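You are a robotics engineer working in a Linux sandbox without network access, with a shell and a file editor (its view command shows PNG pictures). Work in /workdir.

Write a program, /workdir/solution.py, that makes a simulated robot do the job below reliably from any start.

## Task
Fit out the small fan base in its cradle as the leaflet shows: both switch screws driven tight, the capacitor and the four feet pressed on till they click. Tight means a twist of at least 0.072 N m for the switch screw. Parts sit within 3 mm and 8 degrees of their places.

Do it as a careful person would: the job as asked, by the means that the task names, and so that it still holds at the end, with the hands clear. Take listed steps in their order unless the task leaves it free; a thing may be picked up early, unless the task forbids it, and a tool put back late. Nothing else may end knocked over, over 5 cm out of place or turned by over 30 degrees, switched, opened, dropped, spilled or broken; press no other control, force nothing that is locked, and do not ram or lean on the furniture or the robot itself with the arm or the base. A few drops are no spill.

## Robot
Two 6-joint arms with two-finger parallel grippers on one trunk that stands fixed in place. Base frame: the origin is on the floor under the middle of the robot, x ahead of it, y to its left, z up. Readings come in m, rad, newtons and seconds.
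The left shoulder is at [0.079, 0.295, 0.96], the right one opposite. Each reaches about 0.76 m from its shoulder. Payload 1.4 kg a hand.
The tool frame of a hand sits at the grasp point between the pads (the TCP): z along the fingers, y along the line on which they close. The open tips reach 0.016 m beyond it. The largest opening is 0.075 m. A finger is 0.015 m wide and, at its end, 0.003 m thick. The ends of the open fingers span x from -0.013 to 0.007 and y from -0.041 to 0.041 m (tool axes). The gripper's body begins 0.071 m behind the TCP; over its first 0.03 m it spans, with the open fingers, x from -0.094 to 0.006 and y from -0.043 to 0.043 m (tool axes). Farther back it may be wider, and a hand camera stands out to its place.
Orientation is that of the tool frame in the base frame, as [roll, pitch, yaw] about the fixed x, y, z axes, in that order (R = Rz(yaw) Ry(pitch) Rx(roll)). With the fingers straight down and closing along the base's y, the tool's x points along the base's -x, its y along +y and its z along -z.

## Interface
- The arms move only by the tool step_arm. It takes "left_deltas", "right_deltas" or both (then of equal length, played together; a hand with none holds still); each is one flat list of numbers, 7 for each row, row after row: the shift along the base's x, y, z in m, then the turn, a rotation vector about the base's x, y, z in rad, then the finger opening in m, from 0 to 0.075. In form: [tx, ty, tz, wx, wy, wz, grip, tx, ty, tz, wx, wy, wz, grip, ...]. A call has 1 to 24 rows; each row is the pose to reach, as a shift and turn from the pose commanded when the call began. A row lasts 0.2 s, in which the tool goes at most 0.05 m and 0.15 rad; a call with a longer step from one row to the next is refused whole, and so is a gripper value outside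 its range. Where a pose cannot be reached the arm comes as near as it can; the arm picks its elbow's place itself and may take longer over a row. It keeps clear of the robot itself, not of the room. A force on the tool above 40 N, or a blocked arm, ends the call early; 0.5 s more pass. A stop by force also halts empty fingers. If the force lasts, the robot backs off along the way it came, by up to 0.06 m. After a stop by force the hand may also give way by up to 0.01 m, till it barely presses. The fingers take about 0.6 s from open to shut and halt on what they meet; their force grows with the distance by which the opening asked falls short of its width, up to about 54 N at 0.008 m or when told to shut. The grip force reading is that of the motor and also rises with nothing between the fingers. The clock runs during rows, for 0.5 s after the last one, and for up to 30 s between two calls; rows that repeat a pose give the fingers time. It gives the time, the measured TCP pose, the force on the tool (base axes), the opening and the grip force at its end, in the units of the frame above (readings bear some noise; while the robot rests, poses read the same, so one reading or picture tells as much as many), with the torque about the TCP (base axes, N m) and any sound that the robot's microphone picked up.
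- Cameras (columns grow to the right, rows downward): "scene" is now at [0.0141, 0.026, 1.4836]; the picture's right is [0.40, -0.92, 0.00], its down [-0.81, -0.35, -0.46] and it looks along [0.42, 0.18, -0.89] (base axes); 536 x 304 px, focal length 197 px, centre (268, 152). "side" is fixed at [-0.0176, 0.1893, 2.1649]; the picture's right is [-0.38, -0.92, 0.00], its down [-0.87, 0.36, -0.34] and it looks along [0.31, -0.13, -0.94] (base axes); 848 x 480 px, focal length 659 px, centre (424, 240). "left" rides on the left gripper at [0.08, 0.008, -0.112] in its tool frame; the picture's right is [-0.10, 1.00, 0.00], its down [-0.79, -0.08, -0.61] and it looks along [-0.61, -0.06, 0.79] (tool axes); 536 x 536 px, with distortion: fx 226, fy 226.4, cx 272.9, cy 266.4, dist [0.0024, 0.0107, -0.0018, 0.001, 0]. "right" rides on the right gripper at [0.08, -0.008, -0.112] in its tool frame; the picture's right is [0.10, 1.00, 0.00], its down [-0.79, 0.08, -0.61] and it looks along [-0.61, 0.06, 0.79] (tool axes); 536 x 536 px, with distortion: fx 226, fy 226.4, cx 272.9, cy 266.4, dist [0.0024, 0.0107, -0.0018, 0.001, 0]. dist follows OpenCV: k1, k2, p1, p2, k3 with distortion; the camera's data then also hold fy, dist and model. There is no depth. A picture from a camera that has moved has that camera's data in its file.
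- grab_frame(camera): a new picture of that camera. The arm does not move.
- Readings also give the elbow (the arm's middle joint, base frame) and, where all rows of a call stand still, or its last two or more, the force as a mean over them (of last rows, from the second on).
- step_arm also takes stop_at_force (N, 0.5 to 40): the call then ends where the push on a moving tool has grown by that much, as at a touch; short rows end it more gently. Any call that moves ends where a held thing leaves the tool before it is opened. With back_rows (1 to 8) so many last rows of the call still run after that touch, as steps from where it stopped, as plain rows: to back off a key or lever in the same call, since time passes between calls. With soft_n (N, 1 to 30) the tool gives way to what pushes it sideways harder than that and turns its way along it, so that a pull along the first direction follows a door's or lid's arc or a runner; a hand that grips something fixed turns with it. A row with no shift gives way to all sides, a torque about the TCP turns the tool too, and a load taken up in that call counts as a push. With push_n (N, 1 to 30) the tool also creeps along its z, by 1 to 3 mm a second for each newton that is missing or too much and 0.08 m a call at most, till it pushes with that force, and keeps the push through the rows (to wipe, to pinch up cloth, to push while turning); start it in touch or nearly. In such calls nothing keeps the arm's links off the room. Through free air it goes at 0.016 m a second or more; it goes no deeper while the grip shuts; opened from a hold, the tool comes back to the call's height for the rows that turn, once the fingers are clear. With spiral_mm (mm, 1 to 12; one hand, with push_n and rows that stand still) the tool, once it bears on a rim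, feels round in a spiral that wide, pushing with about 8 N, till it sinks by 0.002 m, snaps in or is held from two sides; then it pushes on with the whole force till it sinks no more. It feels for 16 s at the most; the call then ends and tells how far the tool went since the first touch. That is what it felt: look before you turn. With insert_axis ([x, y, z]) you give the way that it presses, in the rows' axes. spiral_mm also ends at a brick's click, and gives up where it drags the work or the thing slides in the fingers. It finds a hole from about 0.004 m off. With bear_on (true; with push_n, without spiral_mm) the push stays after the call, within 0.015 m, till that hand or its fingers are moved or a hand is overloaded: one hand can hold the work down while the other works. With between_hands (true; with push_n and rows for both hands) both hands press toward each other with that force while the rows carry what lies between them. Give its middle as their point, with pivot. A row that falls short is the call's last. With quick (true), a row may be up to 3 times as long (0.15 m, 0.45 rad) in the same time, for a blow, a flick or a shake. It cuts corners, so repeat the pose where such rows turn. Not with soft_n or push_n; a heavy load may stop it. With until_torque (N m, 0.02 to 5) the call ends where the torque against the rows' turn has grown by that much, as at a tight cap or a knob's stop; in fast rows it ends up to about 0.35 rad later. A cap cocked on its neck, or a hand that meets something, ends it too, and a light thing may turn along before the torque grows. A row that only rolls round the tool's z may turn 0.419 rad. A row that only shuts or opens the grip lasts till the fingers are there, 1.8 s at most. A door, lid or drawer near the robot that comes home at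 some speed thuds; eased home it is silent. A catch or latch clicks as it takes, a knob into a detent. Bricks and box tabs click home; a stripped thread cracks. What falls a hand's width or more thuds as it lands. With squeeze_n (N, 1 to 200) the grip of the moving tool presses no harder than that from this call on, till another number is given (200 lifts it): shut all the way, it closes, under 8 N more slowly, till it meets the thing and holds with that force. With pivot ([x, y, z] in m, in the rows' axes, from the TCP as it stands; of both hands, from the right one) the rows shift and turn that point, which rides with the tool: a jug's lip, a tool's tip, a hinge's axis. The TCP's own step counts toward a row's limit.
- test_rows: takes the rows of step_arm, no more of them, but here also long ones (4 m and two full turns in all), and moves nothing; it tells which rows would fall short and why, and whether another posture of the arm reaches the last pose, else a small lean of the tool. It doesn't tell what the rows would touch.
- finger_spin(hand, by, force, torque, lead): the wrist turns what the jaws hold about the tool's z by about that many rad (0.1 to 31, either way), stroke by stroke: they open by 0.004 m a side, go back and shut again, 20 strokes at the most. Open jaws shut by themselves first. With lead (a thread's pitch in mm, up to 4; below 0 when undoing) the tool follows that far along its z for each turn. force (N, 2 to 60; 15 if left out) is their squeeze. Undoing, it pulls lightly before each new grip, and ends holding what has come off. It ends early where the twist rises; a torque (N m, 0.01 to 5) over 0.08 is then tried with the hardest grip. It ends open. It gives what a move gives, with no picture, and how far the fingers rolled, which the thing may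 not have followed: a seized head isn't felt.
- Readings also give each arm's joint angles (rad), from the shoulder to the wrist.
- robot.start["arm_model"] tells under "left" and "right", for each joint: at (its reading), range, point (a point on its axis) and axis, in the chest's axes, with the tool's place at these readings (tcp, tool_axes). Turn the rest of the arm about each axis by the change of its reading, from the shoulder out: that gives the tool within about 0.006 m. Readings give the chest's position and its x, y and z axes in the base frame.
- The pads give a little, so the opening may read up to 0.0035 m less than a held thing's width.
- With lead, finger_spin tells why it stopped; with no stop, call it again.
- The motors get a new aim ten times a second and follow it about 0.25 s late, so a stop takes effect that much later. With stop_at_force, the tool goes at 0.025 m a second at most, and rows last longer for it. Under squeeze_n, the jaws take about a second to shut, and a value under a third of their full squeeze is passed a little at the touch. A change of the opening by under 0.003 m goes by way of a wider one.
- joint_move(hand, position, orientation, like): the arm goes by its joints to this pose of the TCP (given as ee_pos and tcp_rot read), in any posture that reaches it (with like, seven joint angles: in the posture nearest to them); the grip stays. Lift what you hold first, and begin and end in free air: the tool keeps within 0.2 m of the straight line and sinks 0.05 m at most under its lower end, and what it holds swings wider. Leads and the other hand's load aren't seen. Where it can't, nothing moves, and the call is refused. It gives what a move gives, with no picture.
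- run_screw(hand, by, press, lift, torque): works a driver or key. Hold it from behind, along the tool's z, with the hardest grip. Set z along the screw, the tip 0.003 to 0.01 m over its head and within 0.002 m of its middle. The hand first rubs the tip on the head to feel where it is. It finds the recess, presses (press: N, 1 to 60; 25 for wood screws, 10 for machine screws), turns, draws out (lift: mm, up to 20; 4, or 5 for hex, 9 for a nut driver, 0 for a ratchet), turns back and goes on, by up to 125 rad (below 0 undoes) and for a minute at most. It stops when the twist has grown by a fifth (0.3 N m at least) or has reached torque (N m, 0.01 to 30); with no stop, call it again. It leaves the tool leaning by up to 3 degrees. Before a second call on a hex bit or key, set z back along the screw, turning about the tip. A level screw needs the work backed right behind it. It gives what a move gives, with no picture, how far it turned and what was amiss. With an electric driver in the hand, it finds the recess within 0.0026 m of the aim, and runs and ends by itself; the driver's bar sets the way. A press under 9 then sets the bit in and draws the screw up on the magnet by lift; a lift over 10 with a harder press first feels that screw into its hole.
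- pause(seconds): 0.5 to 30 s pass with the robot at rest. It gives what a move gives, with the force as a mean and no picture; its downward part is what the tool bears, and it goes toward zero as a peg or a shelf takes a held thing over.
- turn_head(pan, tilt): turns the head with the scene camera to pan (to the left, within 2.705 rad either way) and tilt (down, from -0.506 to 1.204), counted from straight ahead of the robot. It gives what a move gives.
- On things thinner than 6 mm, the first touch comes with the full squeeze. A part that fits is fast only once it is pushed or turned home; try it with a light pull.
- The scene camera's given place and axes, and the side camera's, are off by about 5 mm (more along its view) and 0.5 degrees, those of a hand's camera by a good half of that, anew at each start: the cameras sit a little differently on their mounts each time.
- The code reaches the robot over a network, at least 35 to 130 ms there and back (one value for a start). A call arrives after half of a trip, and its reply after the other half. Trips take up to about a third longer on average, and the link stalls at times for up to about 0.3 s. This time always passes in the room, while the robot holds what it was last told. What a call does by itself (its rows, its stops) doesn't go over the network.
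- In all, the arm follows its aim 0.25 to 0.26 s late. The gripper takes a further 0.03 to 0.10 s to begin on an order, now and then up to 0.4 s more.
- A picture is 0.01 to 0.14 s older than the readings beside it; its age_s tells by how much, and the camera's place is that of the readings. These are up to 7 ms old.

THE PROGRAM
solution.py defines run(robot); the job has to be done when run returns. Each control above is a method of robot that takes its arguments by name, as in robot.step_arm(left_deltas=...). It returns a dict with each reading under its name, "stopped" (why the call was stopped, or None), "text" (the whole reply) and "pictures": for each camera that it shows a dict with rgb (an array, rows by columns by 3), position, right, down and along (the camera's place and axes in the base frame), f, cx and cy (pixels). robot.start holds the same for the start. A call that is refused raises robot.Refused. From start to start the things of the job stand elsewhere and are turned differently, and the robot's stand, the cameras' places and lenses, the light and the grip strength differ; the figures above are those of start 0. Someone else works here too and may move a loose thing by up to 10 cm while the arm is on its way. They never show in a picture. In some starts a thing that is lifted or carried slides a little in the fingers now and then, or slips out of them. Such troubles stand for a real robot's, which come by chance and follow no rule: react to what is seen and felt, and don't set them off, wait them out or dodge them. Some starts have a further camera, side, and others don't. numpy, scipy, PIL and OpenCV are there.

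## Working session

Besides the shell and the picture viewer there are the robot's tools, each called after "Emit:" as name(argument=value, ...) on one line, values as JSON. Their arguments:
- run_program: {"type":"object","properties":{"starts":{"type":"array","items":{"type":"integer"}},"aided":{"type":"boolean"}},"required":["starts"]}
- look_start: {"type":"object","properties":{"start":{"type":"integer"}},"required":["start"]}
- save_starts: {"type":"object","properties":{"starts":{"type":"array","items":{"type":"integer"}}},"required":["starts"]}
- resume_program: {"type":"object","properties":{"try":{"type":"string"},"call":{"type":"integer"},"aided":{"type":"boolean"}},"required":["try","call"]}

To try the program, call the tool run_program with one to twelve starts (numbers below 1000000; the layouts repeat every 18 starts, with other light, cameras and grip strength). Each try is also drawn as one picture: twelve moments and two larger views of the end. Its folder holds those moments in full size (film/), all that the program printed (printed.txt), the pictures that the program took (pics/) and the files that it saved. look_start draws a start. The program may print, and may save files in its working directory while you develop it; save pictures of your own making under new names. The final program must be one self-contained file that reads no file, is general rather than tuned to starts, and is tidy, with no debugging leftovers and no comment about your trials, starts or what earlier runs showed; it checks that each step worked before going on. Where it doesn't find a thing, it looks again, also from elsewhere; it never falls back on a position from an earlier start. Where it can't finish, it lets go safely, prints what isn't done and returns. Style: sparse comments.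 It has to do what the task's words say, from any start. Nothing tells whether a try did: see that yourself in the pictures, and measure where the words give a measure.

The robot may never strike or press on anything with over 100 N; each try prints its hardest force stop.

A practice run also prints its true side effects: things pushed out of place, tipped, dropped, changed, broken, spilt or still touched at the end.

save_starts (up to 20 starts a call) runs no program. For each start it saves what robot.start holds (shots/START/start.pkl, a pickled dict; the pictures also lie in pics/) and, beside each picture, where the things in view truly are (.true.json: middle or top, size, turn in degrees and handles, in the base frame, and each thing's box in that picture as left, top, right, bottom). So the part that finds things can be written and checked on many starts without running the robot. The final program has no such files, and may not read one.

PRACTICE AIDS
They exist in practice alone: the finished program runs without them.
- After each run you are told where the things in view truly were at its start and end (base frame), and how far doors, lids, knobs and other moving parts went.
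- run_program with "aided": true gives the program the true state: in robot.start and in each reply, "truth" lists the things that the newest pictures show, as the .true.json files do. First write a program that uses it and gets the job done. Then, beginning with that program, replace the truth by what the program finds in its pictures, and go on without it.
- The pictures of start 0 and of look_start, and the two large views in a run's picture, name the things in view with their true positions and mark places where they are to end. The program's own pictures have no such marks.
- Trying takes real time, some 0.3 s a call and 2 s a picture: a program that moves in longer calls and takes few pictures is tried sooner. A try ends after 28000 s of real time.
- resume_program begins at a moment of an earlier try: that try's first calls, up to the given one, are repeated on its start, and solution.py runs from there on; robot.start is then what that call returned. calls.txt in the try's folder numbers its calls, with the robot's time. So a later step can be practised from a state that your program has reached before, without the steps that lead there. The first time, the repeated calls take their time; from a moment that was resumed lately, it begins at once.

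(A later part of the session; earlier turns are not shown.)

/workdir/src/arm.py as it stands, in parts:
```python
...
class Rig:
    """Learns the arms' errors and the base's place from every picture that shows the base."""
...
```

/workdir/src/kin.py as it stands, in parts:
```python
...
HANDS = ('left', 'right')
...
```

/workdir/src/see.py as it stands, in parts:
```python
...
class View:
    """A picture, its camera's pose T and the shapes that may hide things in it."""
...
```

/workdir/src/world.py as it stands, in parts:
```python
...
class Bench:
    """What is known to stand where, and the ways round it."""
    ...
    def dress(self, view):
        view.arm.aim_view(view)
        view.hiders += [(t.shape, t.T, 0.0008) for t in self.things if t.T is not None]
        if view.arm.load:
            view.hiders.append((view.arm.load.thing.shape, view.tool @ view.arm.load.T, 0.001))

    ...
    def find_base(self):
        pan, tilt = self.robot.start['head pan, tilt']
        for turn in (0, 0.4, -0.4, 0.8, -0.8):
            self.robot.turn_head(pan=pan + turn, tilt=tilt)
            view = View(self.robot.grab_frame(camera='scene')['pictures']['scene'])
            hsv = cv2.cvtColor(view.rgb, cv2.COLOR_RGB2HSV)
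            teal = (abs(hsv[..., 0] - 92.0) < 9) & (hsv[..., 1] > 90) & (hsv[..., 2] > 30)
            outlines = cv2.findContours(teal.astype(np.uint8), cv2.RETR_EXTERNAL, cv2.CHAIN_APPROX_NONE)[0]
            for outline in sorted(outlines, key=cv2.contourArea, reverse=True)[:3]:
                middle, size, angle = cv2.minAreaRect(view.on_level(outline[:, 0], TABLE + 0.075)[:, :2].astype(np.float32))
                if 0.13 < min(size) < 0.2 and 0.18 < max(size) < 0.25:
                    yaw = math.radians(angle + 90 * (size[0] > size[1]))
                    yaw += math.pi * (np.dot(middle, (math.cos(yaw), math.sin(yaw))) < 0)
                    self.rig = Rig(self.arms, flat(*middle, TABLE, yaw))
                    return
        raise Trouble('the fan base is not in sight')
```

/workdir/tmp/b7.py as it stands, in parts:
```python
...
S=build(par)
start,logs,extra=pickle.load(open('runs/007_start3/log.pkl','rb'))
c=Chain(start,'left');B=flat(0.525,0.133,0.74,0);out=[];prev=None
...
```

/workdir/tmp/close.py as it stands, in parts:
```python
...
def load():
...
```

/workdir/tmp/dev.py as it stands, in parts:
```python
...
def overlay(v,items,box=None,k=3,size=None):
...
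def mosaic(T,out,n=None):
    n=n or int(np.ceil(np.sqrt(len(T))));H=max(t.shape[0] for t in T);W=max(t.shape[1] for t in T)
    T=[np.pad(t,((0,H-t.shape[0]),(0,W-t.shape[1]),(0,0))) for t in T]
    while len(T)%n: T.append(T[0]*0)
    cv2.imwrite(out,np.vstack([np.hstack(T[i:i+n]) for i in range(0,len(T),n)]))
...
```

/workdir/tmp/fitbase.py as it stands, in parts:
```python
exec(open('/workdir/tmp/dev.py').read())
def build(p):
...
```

Emit:
run_program(starts=[0,1,2,3,4,5,6,7,8], aided=true)

```text
start 0: the program ran to its end; ended at 88 s after 45 calls; force stops 0; side effects: none; picture: runs/008_start0/film.png
truly, at the start (base frame, m): red piano key middle [0.424, 0.286, 0.753], turned 80.0 degrees; white piano key middle [0.444, 0.33, 0.753], turned -173.0 degrees; yellow piano key middle [0.444, -0.005, 0.753], turned 131.0 degrees; blue piano key middle [0.397, 0.219, 0.753], turned 142.0 degrees; piano switch middle [0.426, 0.114, 0.751], turned -80.0 degrees; ballast weight middle [0.42, -0.194, 0.749], turned -70.0 degrees; terminal block middle [0.381, -0.06, 0.747], turned 44.0 degrees; cord grommet middle [0.408, 0.442, 0.748], turned 180.0 degrees; vented base plate middle [0.572, 0.422, 0.758], turned -69.0 degrees; switch screw middle [0.695, 0.029, 0.748], turned -19.0 degrees; switch screw middle [0.642, 0.002, 0.748], turned -19.0 degrees; run capacitor middle [0.36, 0.036, 0.753], turned -83.0 degrees; push-in foot middle [0.652, -0.081, 0.752], turned 26.0 degrees; push-in foot middle [0.405, -0.139, 0.752], turned 92.0 degrees; push-in foot middle [0.445, -0.14, 0.752], turned 106.0 degrees; push-in foot middle [0.45, -0.088, 0.752], turned 71.0 degrees
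truly, at the end (base frame, m): white piano key middle [0.444, 0.33, 0.753], turned -173.0 degrees; yellow piano key middle [0.444, -0.005, 0.753], turned 131.0 degrees; blue piano key middle [0.397, 0.219, 0.753], turned 142.0 degrees; piano switch middle [0.426, 0.114, 0.751], turned -80.0 degrees; ballast weight middle [0.42, -0.194, 0.749], turned -70.0 degrees; terminal block middle [0.381, -0.06, 0.747], turned 44.0 degrees; cord grommet middle [0.408, 0.442, 0.748], turned 180.0 degrees; vented base plate middle [0.572, 0.422, 0.758], turned -69.0 degrees; switch screw middle [0.695, 0.029, 0.748], turned -19.0 degrees; run capacitor middle [0.36, 0.036, 0.753], turned -83.0 degrees; push-in foot middle [0.652, -0.081, 0.752], turned 26.0 degrees; push-in foot middle [0.405, -0.139, 0.752], turned 92.0 degrees; push-in foot middle [0.445, -0.14, 0.752], turned 106.0 degrees; push-in foot middle [0.45, -0.088, 0.752], turned 71.0 degrees; motor rotor middle [0.44, 0.67, 0.805], turned -90.0 degrees; brass thumb nut middle [0.405, 0.575, 0.745], turned -95.0 degrees
none base
base [562.48 143.02] 0.12016674591228356 rough [559.1 139.3] [0.82 0.83 0.88 0.77 0.74 0.76 0.92 0.   0.97 0.   0.94 0.92 0.87 0.99 0.91 0.88 0.87] 88.3 9 2

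start 1: the program ran to its end; ended at 88 s after 45 calls; force stops 0; side effects: none; picture: runs/008_start1/film.png
truly, at the start (base frame, m): red piano key middle [0.413, 0.35, 0.753], turned 64.0 degrees; white piano key middle [0.422, 0.197, 0.753], turned 118.0 degrees; yellow piano key middle [0.571, 0.272, 0.753], turned -116.0 degrees; blue piano key middle [0.363, 0.134, 0.753], turned -63.0 degrees; piano switch middle [0.394, 0.075, 0.751], turned -174.0 degrees; ballast weight middle [0.379, -0.046, 0.749], turned -136.0 degrees; terminal block middle [0.522, -0.189, 0.747], turned 178.0 degrees; cord grommet middle [0.661, 0.269, 0.748], turned 14.0 degrees; vented base plate middle [0.546, 0.43, 0.757], turned 102.0 degrees; switch screw middle [0.432, -0.037, 0.748], turned -21.0 degrees; switch screw middle [0.357, -0.161, 0.748], turned -177.0 degrees; run capacitor middle [0.651, -0.05, 0.753], turned -106.0 degrees; push-in foot middle [0.376, 0.289, 0.752], turned 122.0 degrees; push-in foot middle [0.425, -0.131, 0.752], turned 118.0 degrees; push-in foot middle [0.433, -0.201, 0.752], turned 71.0 degrees; push-in foot middle [0.453, 0.018, 0.752], turned -120.0 degrees
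truly, at the end (base frame, m): red piano key middle [0.413, 0.35, 0.753], turned 64.0 degrees; white piano key middle [0.422, 0.197, 0.753], turned 118.0 degrees; yellow piano key middle [0.571, 0.272, 0.753], turned -116.0 degrees; blue piano key middle [0.363, 0.134, 0.753], turned -63.0 degrees; piano switch middle [0.394, 0.075, 0.751], turned -174.0 degrees; ballast weight middle [0.379, -0.046, 0.749], turned -136.0 degrees; terminal block middle [0.522, -0.189, 0.747], turned 178.0 degrees; cord grommet middle [0.661, 0.269, 0.748], turned 14.0 degrees; vented base plate middle [0.546, 0.43, 0.757], turned 102.0 degrees; run capacitor middle [0.651, -0.05, 0.753], turned -106.0 degrees; push-in foot middle [0.376, 0.289, 0.752], turned 122.0 degrees; push-in foot middle [0.425, -0.131, 0.752], turned 118.0 degrees; push-in foot middle [0.433, -0.201, 0.752], turned 71.0 degrees; push-in foot middle [0.453, 0.018, 0.752], turned -120.0 degrees; rocker switch middle [0.42, -0.468, 0.755], turned -95.0 degrees; motor rotor middle [0.44, 0.67, 0.805], turned -90.0 degrees
none base
base [560.   135.51] -0.5162628544304559 rough [555.36 141.09] [0.83 0.83 0.87 0.8  0.81 0.76 0.91 0.   0.98 0.   0.94 0.86 0.86 0.98 0.9  0.89 0.84] 88.4 9 2

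start 2: the program ran to its end; ended at 76 s after 40 calls; force stops 0; side effects: none; picture: runs/008_start2/film.png
truly, at the start (base frame, m): red piano key middle [0.333, 0.214, 0.753], turned 179.0 degrees; white piano key middle [0.138, 0.537, 0.753], turned -44.0 degrees; yellow piano key middle [0.176, 0.432, 0.753], turned 179.0 degrees; blue piano key middle [0.303, 0.35, 0.753], turned 175.0 degrees; piano switch middle [0.402, 0.262, 0.751], turned -45.0 degrees; ballast weight middle [0.609, 0.367, 0.749], turned -165.0 degrees; terminal block middle [0.559, 0.103, 0.747], turned 112.0 degrees; cord grommet middle [0.309, 0.486, 0.748], turned 149.0 degrees; vented base plate middle [0.248, 0.639, 0.757], turned 67.0 degrees; switch screw middle [0.421, 0.134, 0.748], turned 177.0 degrees; run capacitor middle [0.506, 0.179, 0.753], turned -127.0 degrees; push-in foot middle [0.534, 0.509, 0.752], turned -157.0 degrees; push-in foot middle [0.481, 0.568, 0.752], turned -120.0 degrees; push-in foot middle [0.655, 0.331, 0.752], turned -86.0 degrees; push-in foot middle [0.488, 0.098, 0.752], turned 150.0 degrees; small fan base middle [0.442, 0.428, 0.787], turned -45.0 degrees
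truly, at the end (base frame, m): red piano key middle [0.333, 0.214, 0.753], turned 179.0 degrees; white piano key middle [0.138, 0.537, 0.753], turned -44.0 degrees; yellow piano key middle [0.176, 0.432, 0.753], turned 179.0 degrees; blue piano key middle [0.303, 0.35, 0.753], turned 175.0 degrees; piano switch middle [0.402, 0.262, 0.751], turned -45.0 degrees; ballast weight middle [0.609, 0.367, 0.749], turned -165.0 degrees; terminal block middle [0.559, 0.103, 0.747], turned 112.0 degrees; cord grommet middle [0.309, 0.486, 0.748], turned 149.0 degrees; vented base plate middle [0.248, 0.639, 0.757], turned 67.0 degrees; run capacitor middle [0.506, 0.179, 0.753], turned -127.0 degrees; push-in foot middle [0.534, 0.509, 0.752], turned -157.0 degrees; push-in foot middle [0.481, 0.568, 0.752], turned -120.0 degrees; push-in foot middle [0.655, 0.331, 0.752], turned -86.0 degrees; push-in foot middle [0.488, 0.098, 0.752], turned 150.0 degrees; plate rest middle [0.29, 0.594, 0.746], turned -45.0 degrees; small fan base middle [0.442, 0.428, 0.787], turned -45.0 degrees
none base
none base
none base
base [446.04 426.94] 44.90532961546726 rough [433.7  412.79] [0.92 0.96 0.96 0.89 0.87 0.99 0.93 0.87 0.97 0.   0.75 0.62 0.66 0.55 0.77] 75.8 8 2

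start 3: the program ran to its end; ended at 91 s after 46 calls; force stops 0; side effects: none; picture: runs/008_start3/film.png
truly, at the start (base frame, m): red piano key middle [0.298, 0.251, 0.753], turned 95.0 degrees; white piano key middle [0.307, 0.197, 0.753], turned -82.0 degrees; yellow piano key middle [0.325, -0.027, 0.753], turned -177.0 degrees; blue piano key middle [0.32, 0.146, 0.753], turned 89.0 degrees; piano switch middle [0.392, 0.007, 0.751], turned -81.0 degrees; ballast weight middle [0.599, -0.039, 0.749], turned -23.0 degrees; terminal block middle [0.38, -0.174, 0.747], turned 23.0 degrees; cord grommet middle [0.317, 0.407, 0.748], turned -38.0 degrees; vented base plate middle [0.493, 0.448, 0.755], turned 123.0 degrees; switch screw middle [0.324, -0.189, 0.748], turned 158.0 degrees; switch screw middle [0.542, -0.041, 0.748], turned -126.0 degrees; run capacitor middle [0.333, -0.114, 0.753], turned -46.0 degrees; push-in foot middle [0.618, 0.076, 0.752], turned 57.0 degrees; push-in foot middle [0.607, -0.105, 0.752], turned -174.0 degrees; push-in foot middle [0.318, 0.039, 0.752], turned -156.0 degrees; push-in foot middle [0.468, -0.194, 0.752], turned 149.0 degrees
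truly, at the end (base frame, m): red piano key middle [0.298, 0.251, 0.753], turned 95.0 degrees; white piano key middle [0.307, 0.197, 0.753], turned -82.0 degrees; yellow piano key middle [0.325, -0.027, 0.753], turned -177.0 degrees; blue piano key middle [0.32, 0.146, 0.753], turned 89.0 degrees; piano switch middle [0.392, 0.007, 0.751], turned -81.0 degrees; ballast weight middle [0.599, -0.039, 0.749], turned -23.0 degrees; terminal block middle [0.38, -0.174, 0.747], turned 23.0 degrees; cord grommet middle [0.317, 0.407, 0.748], turned -38.0 degrees; vented base plate middle [0.493, 0.448, 0.755], turned 123.0 degrees; run capacitor middle [0.333, -0.114, 0.753], turned -46.0 degrees; push-in foot middle [0.618, 0.076, 0.752], turned 57.0 degrees; push-in foot middle [0.607, -0.105, 0.752], turned -174.0 degrees; push-in foot middle [0.318, 0.039, 0.752], turned -156.0 degrees; push-in foot middle [0.468, -0.194, 0.752], turned 149.0 degrees; motor rotor middle [0.39, 0.67, 0.805], turned -90.0 degrees; rocker switch middle [0.37, -0.468, 0.755], turned -95.0 degrees
none base
base [524.97 134.08] -0.8865805960667187 rough [513.37 131.33] [0.81 0.83 0.85 0.79 0.65 0.75 0.95 0.   0.97 0.   0.88 0.83 0.85 0.98 0.75 0.76 0.77] 90.9 8 2

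start 4: the program ran to its end; ended at 88 s after 46 calls; force stops 0; side effects: none; picture: runs/008_start4/film.png
truly, at the start (base frame, m): red piano key middle [0.646, 0.252, 0.753], turned 4.0 degrees; white piano key middle [0.42, 0.396, 0.753], turned -124.0 degrees; yellow piano key middle [0.631, 0.076, 0.753], turned 22.0 degrees; blue piano key middle [0.296, 0.191, 0.753], turned -41.0 degrees; piano switch middle [0.392, 0.127, 0.751], turned 84.0 degrees; ballast weight middle [0.561, -0.06, 0.749], turned -170.0 degrees; terminal block middle [0.361, -0.157, 0.747], turned -112.0 degrees; cord grommet middle [0.315, 0.372, 0.748], turned -44.0 degrees; vented base plate middle [0.553, 0.364, 0.758], turned 1.0 degrees; switch screw middle [0.388, -0.224, 0.748], turned -117.0 degrees; switch screw middle [0.313, -0.138, 0.748], turned 140.0 degrees; run capacitor middle [0.389, -0.071, 0.753], turned -11.0 degrees; push-in foot middle [0.385, -0.016, 0.752], turned -21.0 degrees; push-in foot middle [0.305, 0.071, 0.752], turned 106.0 degrees; push-in foot middle [0.595, 0.007, 0.752], turned -16.0 degrees; push-in foot middle [0.635, 0.016, 0.752], turned 102.0 degrees
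truly, at the end (base frame, m): red piano key middle [0.646, 0.252, 0.753], turned 4.0 degrees; white piano key middle [0.42, 0.396, 0.753], turned -124.0 degrees; yellow piano key middle [0.631, 0.076, 0.753], turned 22.0 degrees; blue piano key middle [0.296, 0.191, 0.753], turned -41.0 degrees; piano switch middle [0.392, 0.127, 0.751], turned 84.0 degrees; ballast weight middle [0.561, -0.06, 0.749], turned -170.0 degrees; terminal block middle [0.361, -0.157, 0.747], turned -112.0 degrees; cord grommet middle [0.315, 0.372, 0.748], turned -44.0 degrees; vented base plate middle [0.553, 0.364, 0.758], turned 1.0 degrees; run capacitor middle [0.389, -0.071, 0.753], turned -11.0 degrees; push-in foot middle [0.385, -0.016, 0.752], turned -21.0 degrees; push-in foot middle [0.305, 0.071, 0.752], turned 106.0 degrees; push-in foot middle [0.595, 0.007, 0.752], turned -16.0 degrees; push-in foot middle [0.635, 0.016, 0.752], turned 102.0 degrees; motor rotor middle [0.39, 0.67, 0.805], turned -90.0 degrees; rocker switch middle [0.37, -0.468, 0.755], turned -95.0 degrees
none base
base [527.38 125.78] -1.5666120698105863 rough [511.22 135.94] [0.89 0.95 0.91 0.86 0.88 0.9  1.   0.   0.99 0.   0.99 0.94 0.9  0.98 0.82 0.83 0.85] 88.2 8 2

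start 5: the program ran to its end; ended at 88 s after 45 calls; force stops 0; side effects: none; picture: runs/008_start5/film.png
truly, at the start (base frame, m): red piano key middle [0.506, 0.254, 0.753], turned 124.0 degrees; white piano key middle [0.49, 0.091, 0.753], turned 10.0 degrees; yellow piano key middle [0.49, 0.342, 0.753], turned 132.0 degrees; blue piano key middle [0.413, 0.096, 0.753], turned 68.0 degrees; piano switch middle [0.456, -0.043, 0.751], turned -93.0 degrees; ballast weight middle [0.672, -0.138, 0.749], turned 15.0 degrees; terminal block middle [0.739, -0.114, 0.747], turned 70.0 degrees; cord grommet middle [0.575, 0.178, 0.748], turned -82.0 degrees; vented base plate middle [0.631, 0.324, 0.757], turned -104.0 degrees; switch screw middle [0.503, -0.053, 0.748], turned -37.0 degrees; switch screw middle [0.409, -0.004, 0.748], turned 78.0 degrees; run capacitor middle [0.469, -0.198, 0.753], turned -96.0 degrees; push-in foot middle [0.423, -0.166, 0.752], turned 76.0 degrees; push-in foot middle [0.489, -0.317, 0.752], turned 5.0 degrees; push-in foot middle [0.434, -0.296, 0.752], turned -3.0 degrees; push-in foot middle [0.525, -0.264, 0.752], turned -104.0 degrees
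truly, at the end (base frame, m): red piano key middle [0.506, 0.254, 0.753], turned 124.0 degrees; white piano key middle [0.49, 0.091, 0.753], turned 10.0 degrees; yellow piano key middle [0.49, 0.342, 0.753], turned 132.0 degrees; blue piano key middle [0.413, 0.096, 0.753], turned 68.0 degrees; piano switch middle [0.456, -0.043, 0.751], turned -93.0 degrees; ballast weight middle [0.672, -0.138, 0.749], turned 15.0 degrees; terminal block middle [0.739, -0.114, 0.747], turned 70.0 degrees; cord grommet middle [0.575, 0.178, 0.748], turned -82.0 degrees; vented base plate middle [0.631, 0.324, 0.757], turned -104.0 degrees; run capacitor middle [0.469, -0.198, 0.753], turned -96.0 degrees; push-in foot middle [0.423, -0.166, 0.752], turned 76.0 degrees; push-in foot middle [0.489, -0.317, 0.752], turned 5.0 degrees; push-in foot middle [0.434, -0.296, 0.752], turned -3.0 degrees; push-in foot middle [0.525, -0.264, 0.752], turned -104.0 degrees; black bearing cap middle [0.405, 0.58, 0.745], turned -93.0 degrees; motor rotor middle [0.49, 0.57, 0.805], turned -90.0 degrees
none base
base [612.77  42.25] 0.017459072198608473 rough [602.49  39.09] [0.79 0.89 0.87 0.87 0.81 0.86 0.85 0.79 0.92 0.85 0.79 0.74 0.78 0.94 0.61 0.67 0.65] 87.8 8 2

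start 6: the program ran to its end; ended at 92 s after 44 calls; force stops 0; side effects: none; picture: runs/008_start6/film.png
truly, at the start (base frame, m): red piano key middle [0.33, 0.33, 0.753], turned 94.0 degrees; white piano key middle [0.387, 0.284, 0.753], turned 12.0 degrees; yellow piano key middle [0.395, -0.018, 0.753], turned -93.0 degrees; blue piano key middle [0.621, 0.332, 0.753], turned 20.0 degrees; piano switch middle [0.368, 0.44, 0.751], turned 83.0 degrees; ballast weight middle [0.402, -0.11, 0.749], turned -96.0 degrees; terminal block middle [0.482, -0.132, 0.747], turned -21.0 degrees; cord grommet middle [0.392, 0.214, 0.748], turned 76.0 degrees; vented base plate middle [0.554, 0.496, 0.755], turned 95.0 degrees; switch screw middle [0.542, -0.064, 0.748], turned 177.0 degrees; run capacitor middle [0.331, -0.047, 0.753], turned 36.0 degrees; push-in foot middle [0.296, 0.275, 0.752], turned -99.0 degrees; push-in foot middle [0.329, -0.196, 0.752], turned -99.0 degrees; push-in foot middle [0.367, 0.142, 0.752], turned 111.0 degrees; push-in foot middle [0.556, 0.029, 0.752], turned -19.0 degrees; small fan base middle [0.515, 0.19, 0.787], turned -90.0 degrees
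truly, at the end (base frame, m): red piano key middle [0.33, 0.33, 0.753], turned 94.0 degrees; white piano key middle [0.387, 0.284, 0.753], turned 12.0 degrees; yellow piano key middle [0.395, -0.018, 0.753], turned -93.0 degrees; blue piano key middle [0.621, 0.332, 0.753], turned 20.0 degrees; piano switch middle [0.368, 0.44, 0.751], turned 83.0 degrees; ballast weight middle [0.402, -0.11, 0.749], turned -96.0 degrees; terminal block middle [0.482, -0.132, 0.747], turned -21.0 degrees; cord grommet middle [0.392, 0.214, 0.748], turned 76.0 degrees; vented base plate middle [0.554, 0.496, 0.755], turned 95.0 degrees; switch screw middle [0.638, 0.118, 0.748], turned 164.0 degrees; run capacitor middle [0.331, -0.047, 0.753], turned 36.0 degrees; push-in foot middle [0.296, 0.275, 0.752], turned -99.0 degrees; push-in foot middle [0.329, -0.196, 0.752], turned -99.0 degrees; push-in foot middle [0.367, 0.142, 0.752], turned 111.0 degrees; push-in foot middle [0.556, 0.029, 0.752], turned -19.0 degrees; brass thumb nut middle [0.355, 0.625, 0.745], turned -95.0 degrees
none base
base [513.67 200.75] 1.5223029674360655 rough [510.07 186.55] [0.91 0.94 0.95 0.88 0.85 0.97 0.94 0.82 0.93 0.   0.92 0.83 0.83 0.99 0.   0.66 0.65] 91.8 8 2

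start 7: the program ran to its end; ended at 100 s after 46 calls; force stops 0; side effects: none; picture: runs/008_start7/film.png
truly, at the start (base frame, m): red piano key middle [0.48, 0.19, 0.753], turned 59.0 degrees; white piano key middle [0.496, 0.32, 0.753], turned 17.0 degrees; yellow piano key middle [0.405, 0.005, 0.753], turned -47.0 degrees; blue piano key middle [0.406, 0.376, 0.753], turned -66.0 degrees; piano switch middle [0.457, 0.027, 0.751], turned -84.0 degrees; ballast weight middle [0.692, -0.055, 0.749], turned -2.0 degrees; terminal block middle [0.511, -0.066, 0.747], turned 55.0 degrees; cord grommet middle [0.433, 0.175, 0.748], turned -18.0 degrees; vented base plate middle [0.633, 0.397, 0.758], turned -104.0 degrees; switch screw middle [0.38, 0.117, 0.748], turned -125.0 degrees; switch screw middle [0.397, -0.04, 0.748], turned -150.0 degrees; run capacitor middle [0.472, -0.219, 0.753], turned 81.0 degrees; push-in foot middle [0.456, -0.082, 0.752], turned -31.0 degrees; push-in foot middle [0.739, -0.009, 0.752], turned 105.0 degrees; push-in foot middle [0.684, -0.014, 0.748], turned 56.0 degrees; push-in foot middle [0.683, -0.176, 0.75], turned 119.0 degrees
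truly, at the end (base frame, m): red piano key middle [0.48, 0.19, 0.753], turned 59.0 degrees; white piano key middle [0.496, 0.32, 0.753], turned 17.0 degrees; yellow piano key middle [0.405, 0.005, 0.753], turned -47.0 degrees; blue piano key middle [0.406, 0.376, 0.753], turned -66.0 degrees; piano switch middle [0.457, 0.027, 0.751], turned -84.0 degrees; ballast weight middle [0.692, -0.055, 0.749], turned -2.0 degrees; terminal block middle [0.511, -0.066, 0.747], turned 55.0 degrees; cord grommet middle [0.433, 0.175, 0.748], turned -18.0 degrees; vented base plate middle [0.633, 0.397, 0.758], turned -104.0 degrees; run capacitor middle [0.472, -0.219, 0.753], turned 81.0 degrees; push-in foot middle [0.456, -0.082, 0.752], turned -31.0 degrees; push-in foot middle [0.739, -0.009, 0.752], turned 105.0 degrees; push-in foot middle [0.684, -0.014, 0.748], turned 56.0 degrees; push-in foot middle [0.683, -0.176, 0.75], turned 119.0 degrees; black bearing cap middle [0.405, 0.68, 0.745], turned -93.0 degrees; brass thumb nut middle [0.455, 0.575, 0.745], turned -95.0 degrees
none base
base [604.93 143.5 ] 0.583452960594739 rough [602.96 140.37] [0.75 0.84 0.84 0.82 0.7  0.73 0.81 0.6  0.9  0.9  0.9  0.85 0.87 0.99 0.82 0.88 0.77] 100.4 9 2

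start 8: the program ran to its end; ended at 93 s after 45 calls; force stops 0; side effects: none; picture: runs/008_start8/film.png
truly, at the start (base frame, m): red piano key middle [0.436, 0.052, 0.753], turned -31.0 degrees; white piano key middle [0.439, 0.113, 0.753], turned -21.0 degrees; yellow piano key middle [0.355, 0.33, 0.753], turned 119.0 degrees; blue piano key middle [0.384, 0.388, 0.753], turned 147.0 degrees; piano switch middle [0.341, -0.003, 0.751], turned 88.0 degrees; ballast weight middle [0.652, -0.032, 0.749], turned 127.0 degrees; terminal block middle [0.375, -0.162, 0.747], turned -101.0 degrees; cord grommet middle [0.389, 0.226, 0.748], turned 75.0 degrees; vented base plate middle [0.614, 0.36, 0.758], turned 97.0 degrees; switch screw middle [0.344, 0.145, 0.748], turned -144.0 degrees; switch screw middle [0.405, -0.145, 0.743], turned -23.0 degrees; run capacitor middle [0.438, -0.044, 0.753], turned -46.0 degrees; push-in foot middle [0.419, -0.256, 0.752], turned -16.0 degrees; push-in foot middle [0.403, 0.182, 0.752], turned 167.0 degrees; push-in foot middle [0.387, 0.061, 0.752], turned -153.0 degrees; push-in foot middle [0.596, -0.019, 0.752], turned 77.0 degrees
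truly, at the end (base frame, m): red piano key middle [0.436, 0.052, 0.753], turned -31.0 degrees; white piano key middle [0.439, 0.113, 0.753], turned -21.0 degrees; yellow piano key middle [0.355, 0.33, 0.753], turned 119.0 degrees; blue piano key middle [0.384, 0.388, 0.753], turned 147.0 degrees; piano switch middle [0.341, -0.003, 0.751], turned 88.0 degrees; ballast weight middle [0.652, -0.032, 0.749], turned 127.0 degrees; terminal block middle [0.375, -0.162, 0.747], turned -101.0 degrees; cord grommet middle [0.389, 0.226, 0.748], turned 75.0 degrees; vented base plate middle [0.614, 0.36, 0.758], turned 97.0 degrees; run capacitor middle [0.438, -0.044, 0.753], turned -46.0 degrees; push-in foot middle [0.419, -0.256, 0.752], turned -16.0 degrees; push-in foot middle [0.403, 0.182, 0.752], turned 167.0 degrees; push-in foot middle [0.387, 0.061, 0.752], turned -153.0 degrees; push-in foot middle [0.596, -0.019, 0.752], turned 77.0 degrees; motor rotor middle [0.44, 0.67, 0.805], turned -90.0 degrees; rocker switch middle [0.42, -0.468, 0.755], turned -95.0 degrees
none base
base [563.54 134.21] -0.7723321147798262 rough [556.73 143.12] [0.89 0.91 0.93 0.87 0.87 0.84 0.96 0.   0.98 0.   0.97 0.9  0.87 0.99 0.9  0.9  0.89] 92.8 9 2
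```

```bash
cd /workdir && cat > tmp/rp.py <<'E'
import os
os.environ.setdefault('SRC','kin shape see parts hand arm world')
exec(open('/workdir/tmp/dev.py').read())
class Stub:
    Refused=RuntimeError
    def __init__(s,start): s.start=start
def load_run(folder):
    d=pickle.load(open(folder+'/log.pkl','rb'));d['folder']=folder
    files=sorted(f for f in glob.glob(folder+'/pics/*.png') if not os.path.basename(f).startswith('000'))
    shots=[(i+1,c) for i,c in enumerate(d['calls']) if c[0]=='grab_frame']
    d['pic']={}
    for f,(n,c) in zip(files,shots): d['pic'][n]=(f,c[2]['pictures'][c[1]['camera']])
    return d
def pic_of(d,n):
    f,p=d['pic'][n];return dict(p,rgb=cv2.imread(f)[...,::-1].copy())
def bench_of(d):
    W=Bench(Stub(d['start']));W.rig=Rig(W.arms,d['base'])
    for a,e in zip(W.arms,d['errors']): a.errors=e
    return W
def view_of(d,W,l):
    v=View(pic_of(d,l['call']));v.arm=W.arms[HANDS.index(l['arm'])];v.q,v.play,v.gap=l['q'],l['play'],l['gap'];W.dress(v);return v
E
cat > tmp/t.py <<'E'
exec(open('/workdir/tmp/rp.py').read())
d=load_run('runs/008_start4');W=bench_of(d);print(list(d['pic'].items())[1][1][0],len(d['pic']))
T=[overlay(view_of(d,W,l),[],box=[0,0,536,536],size=400)[100:] for l in d['log'] if l['tag']!='leaflet']
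mosaic(T,'tmp/a.png',4)
E
python tmp/t.py
```

```text
runs/008_start4/pics/009_left.png 18
```

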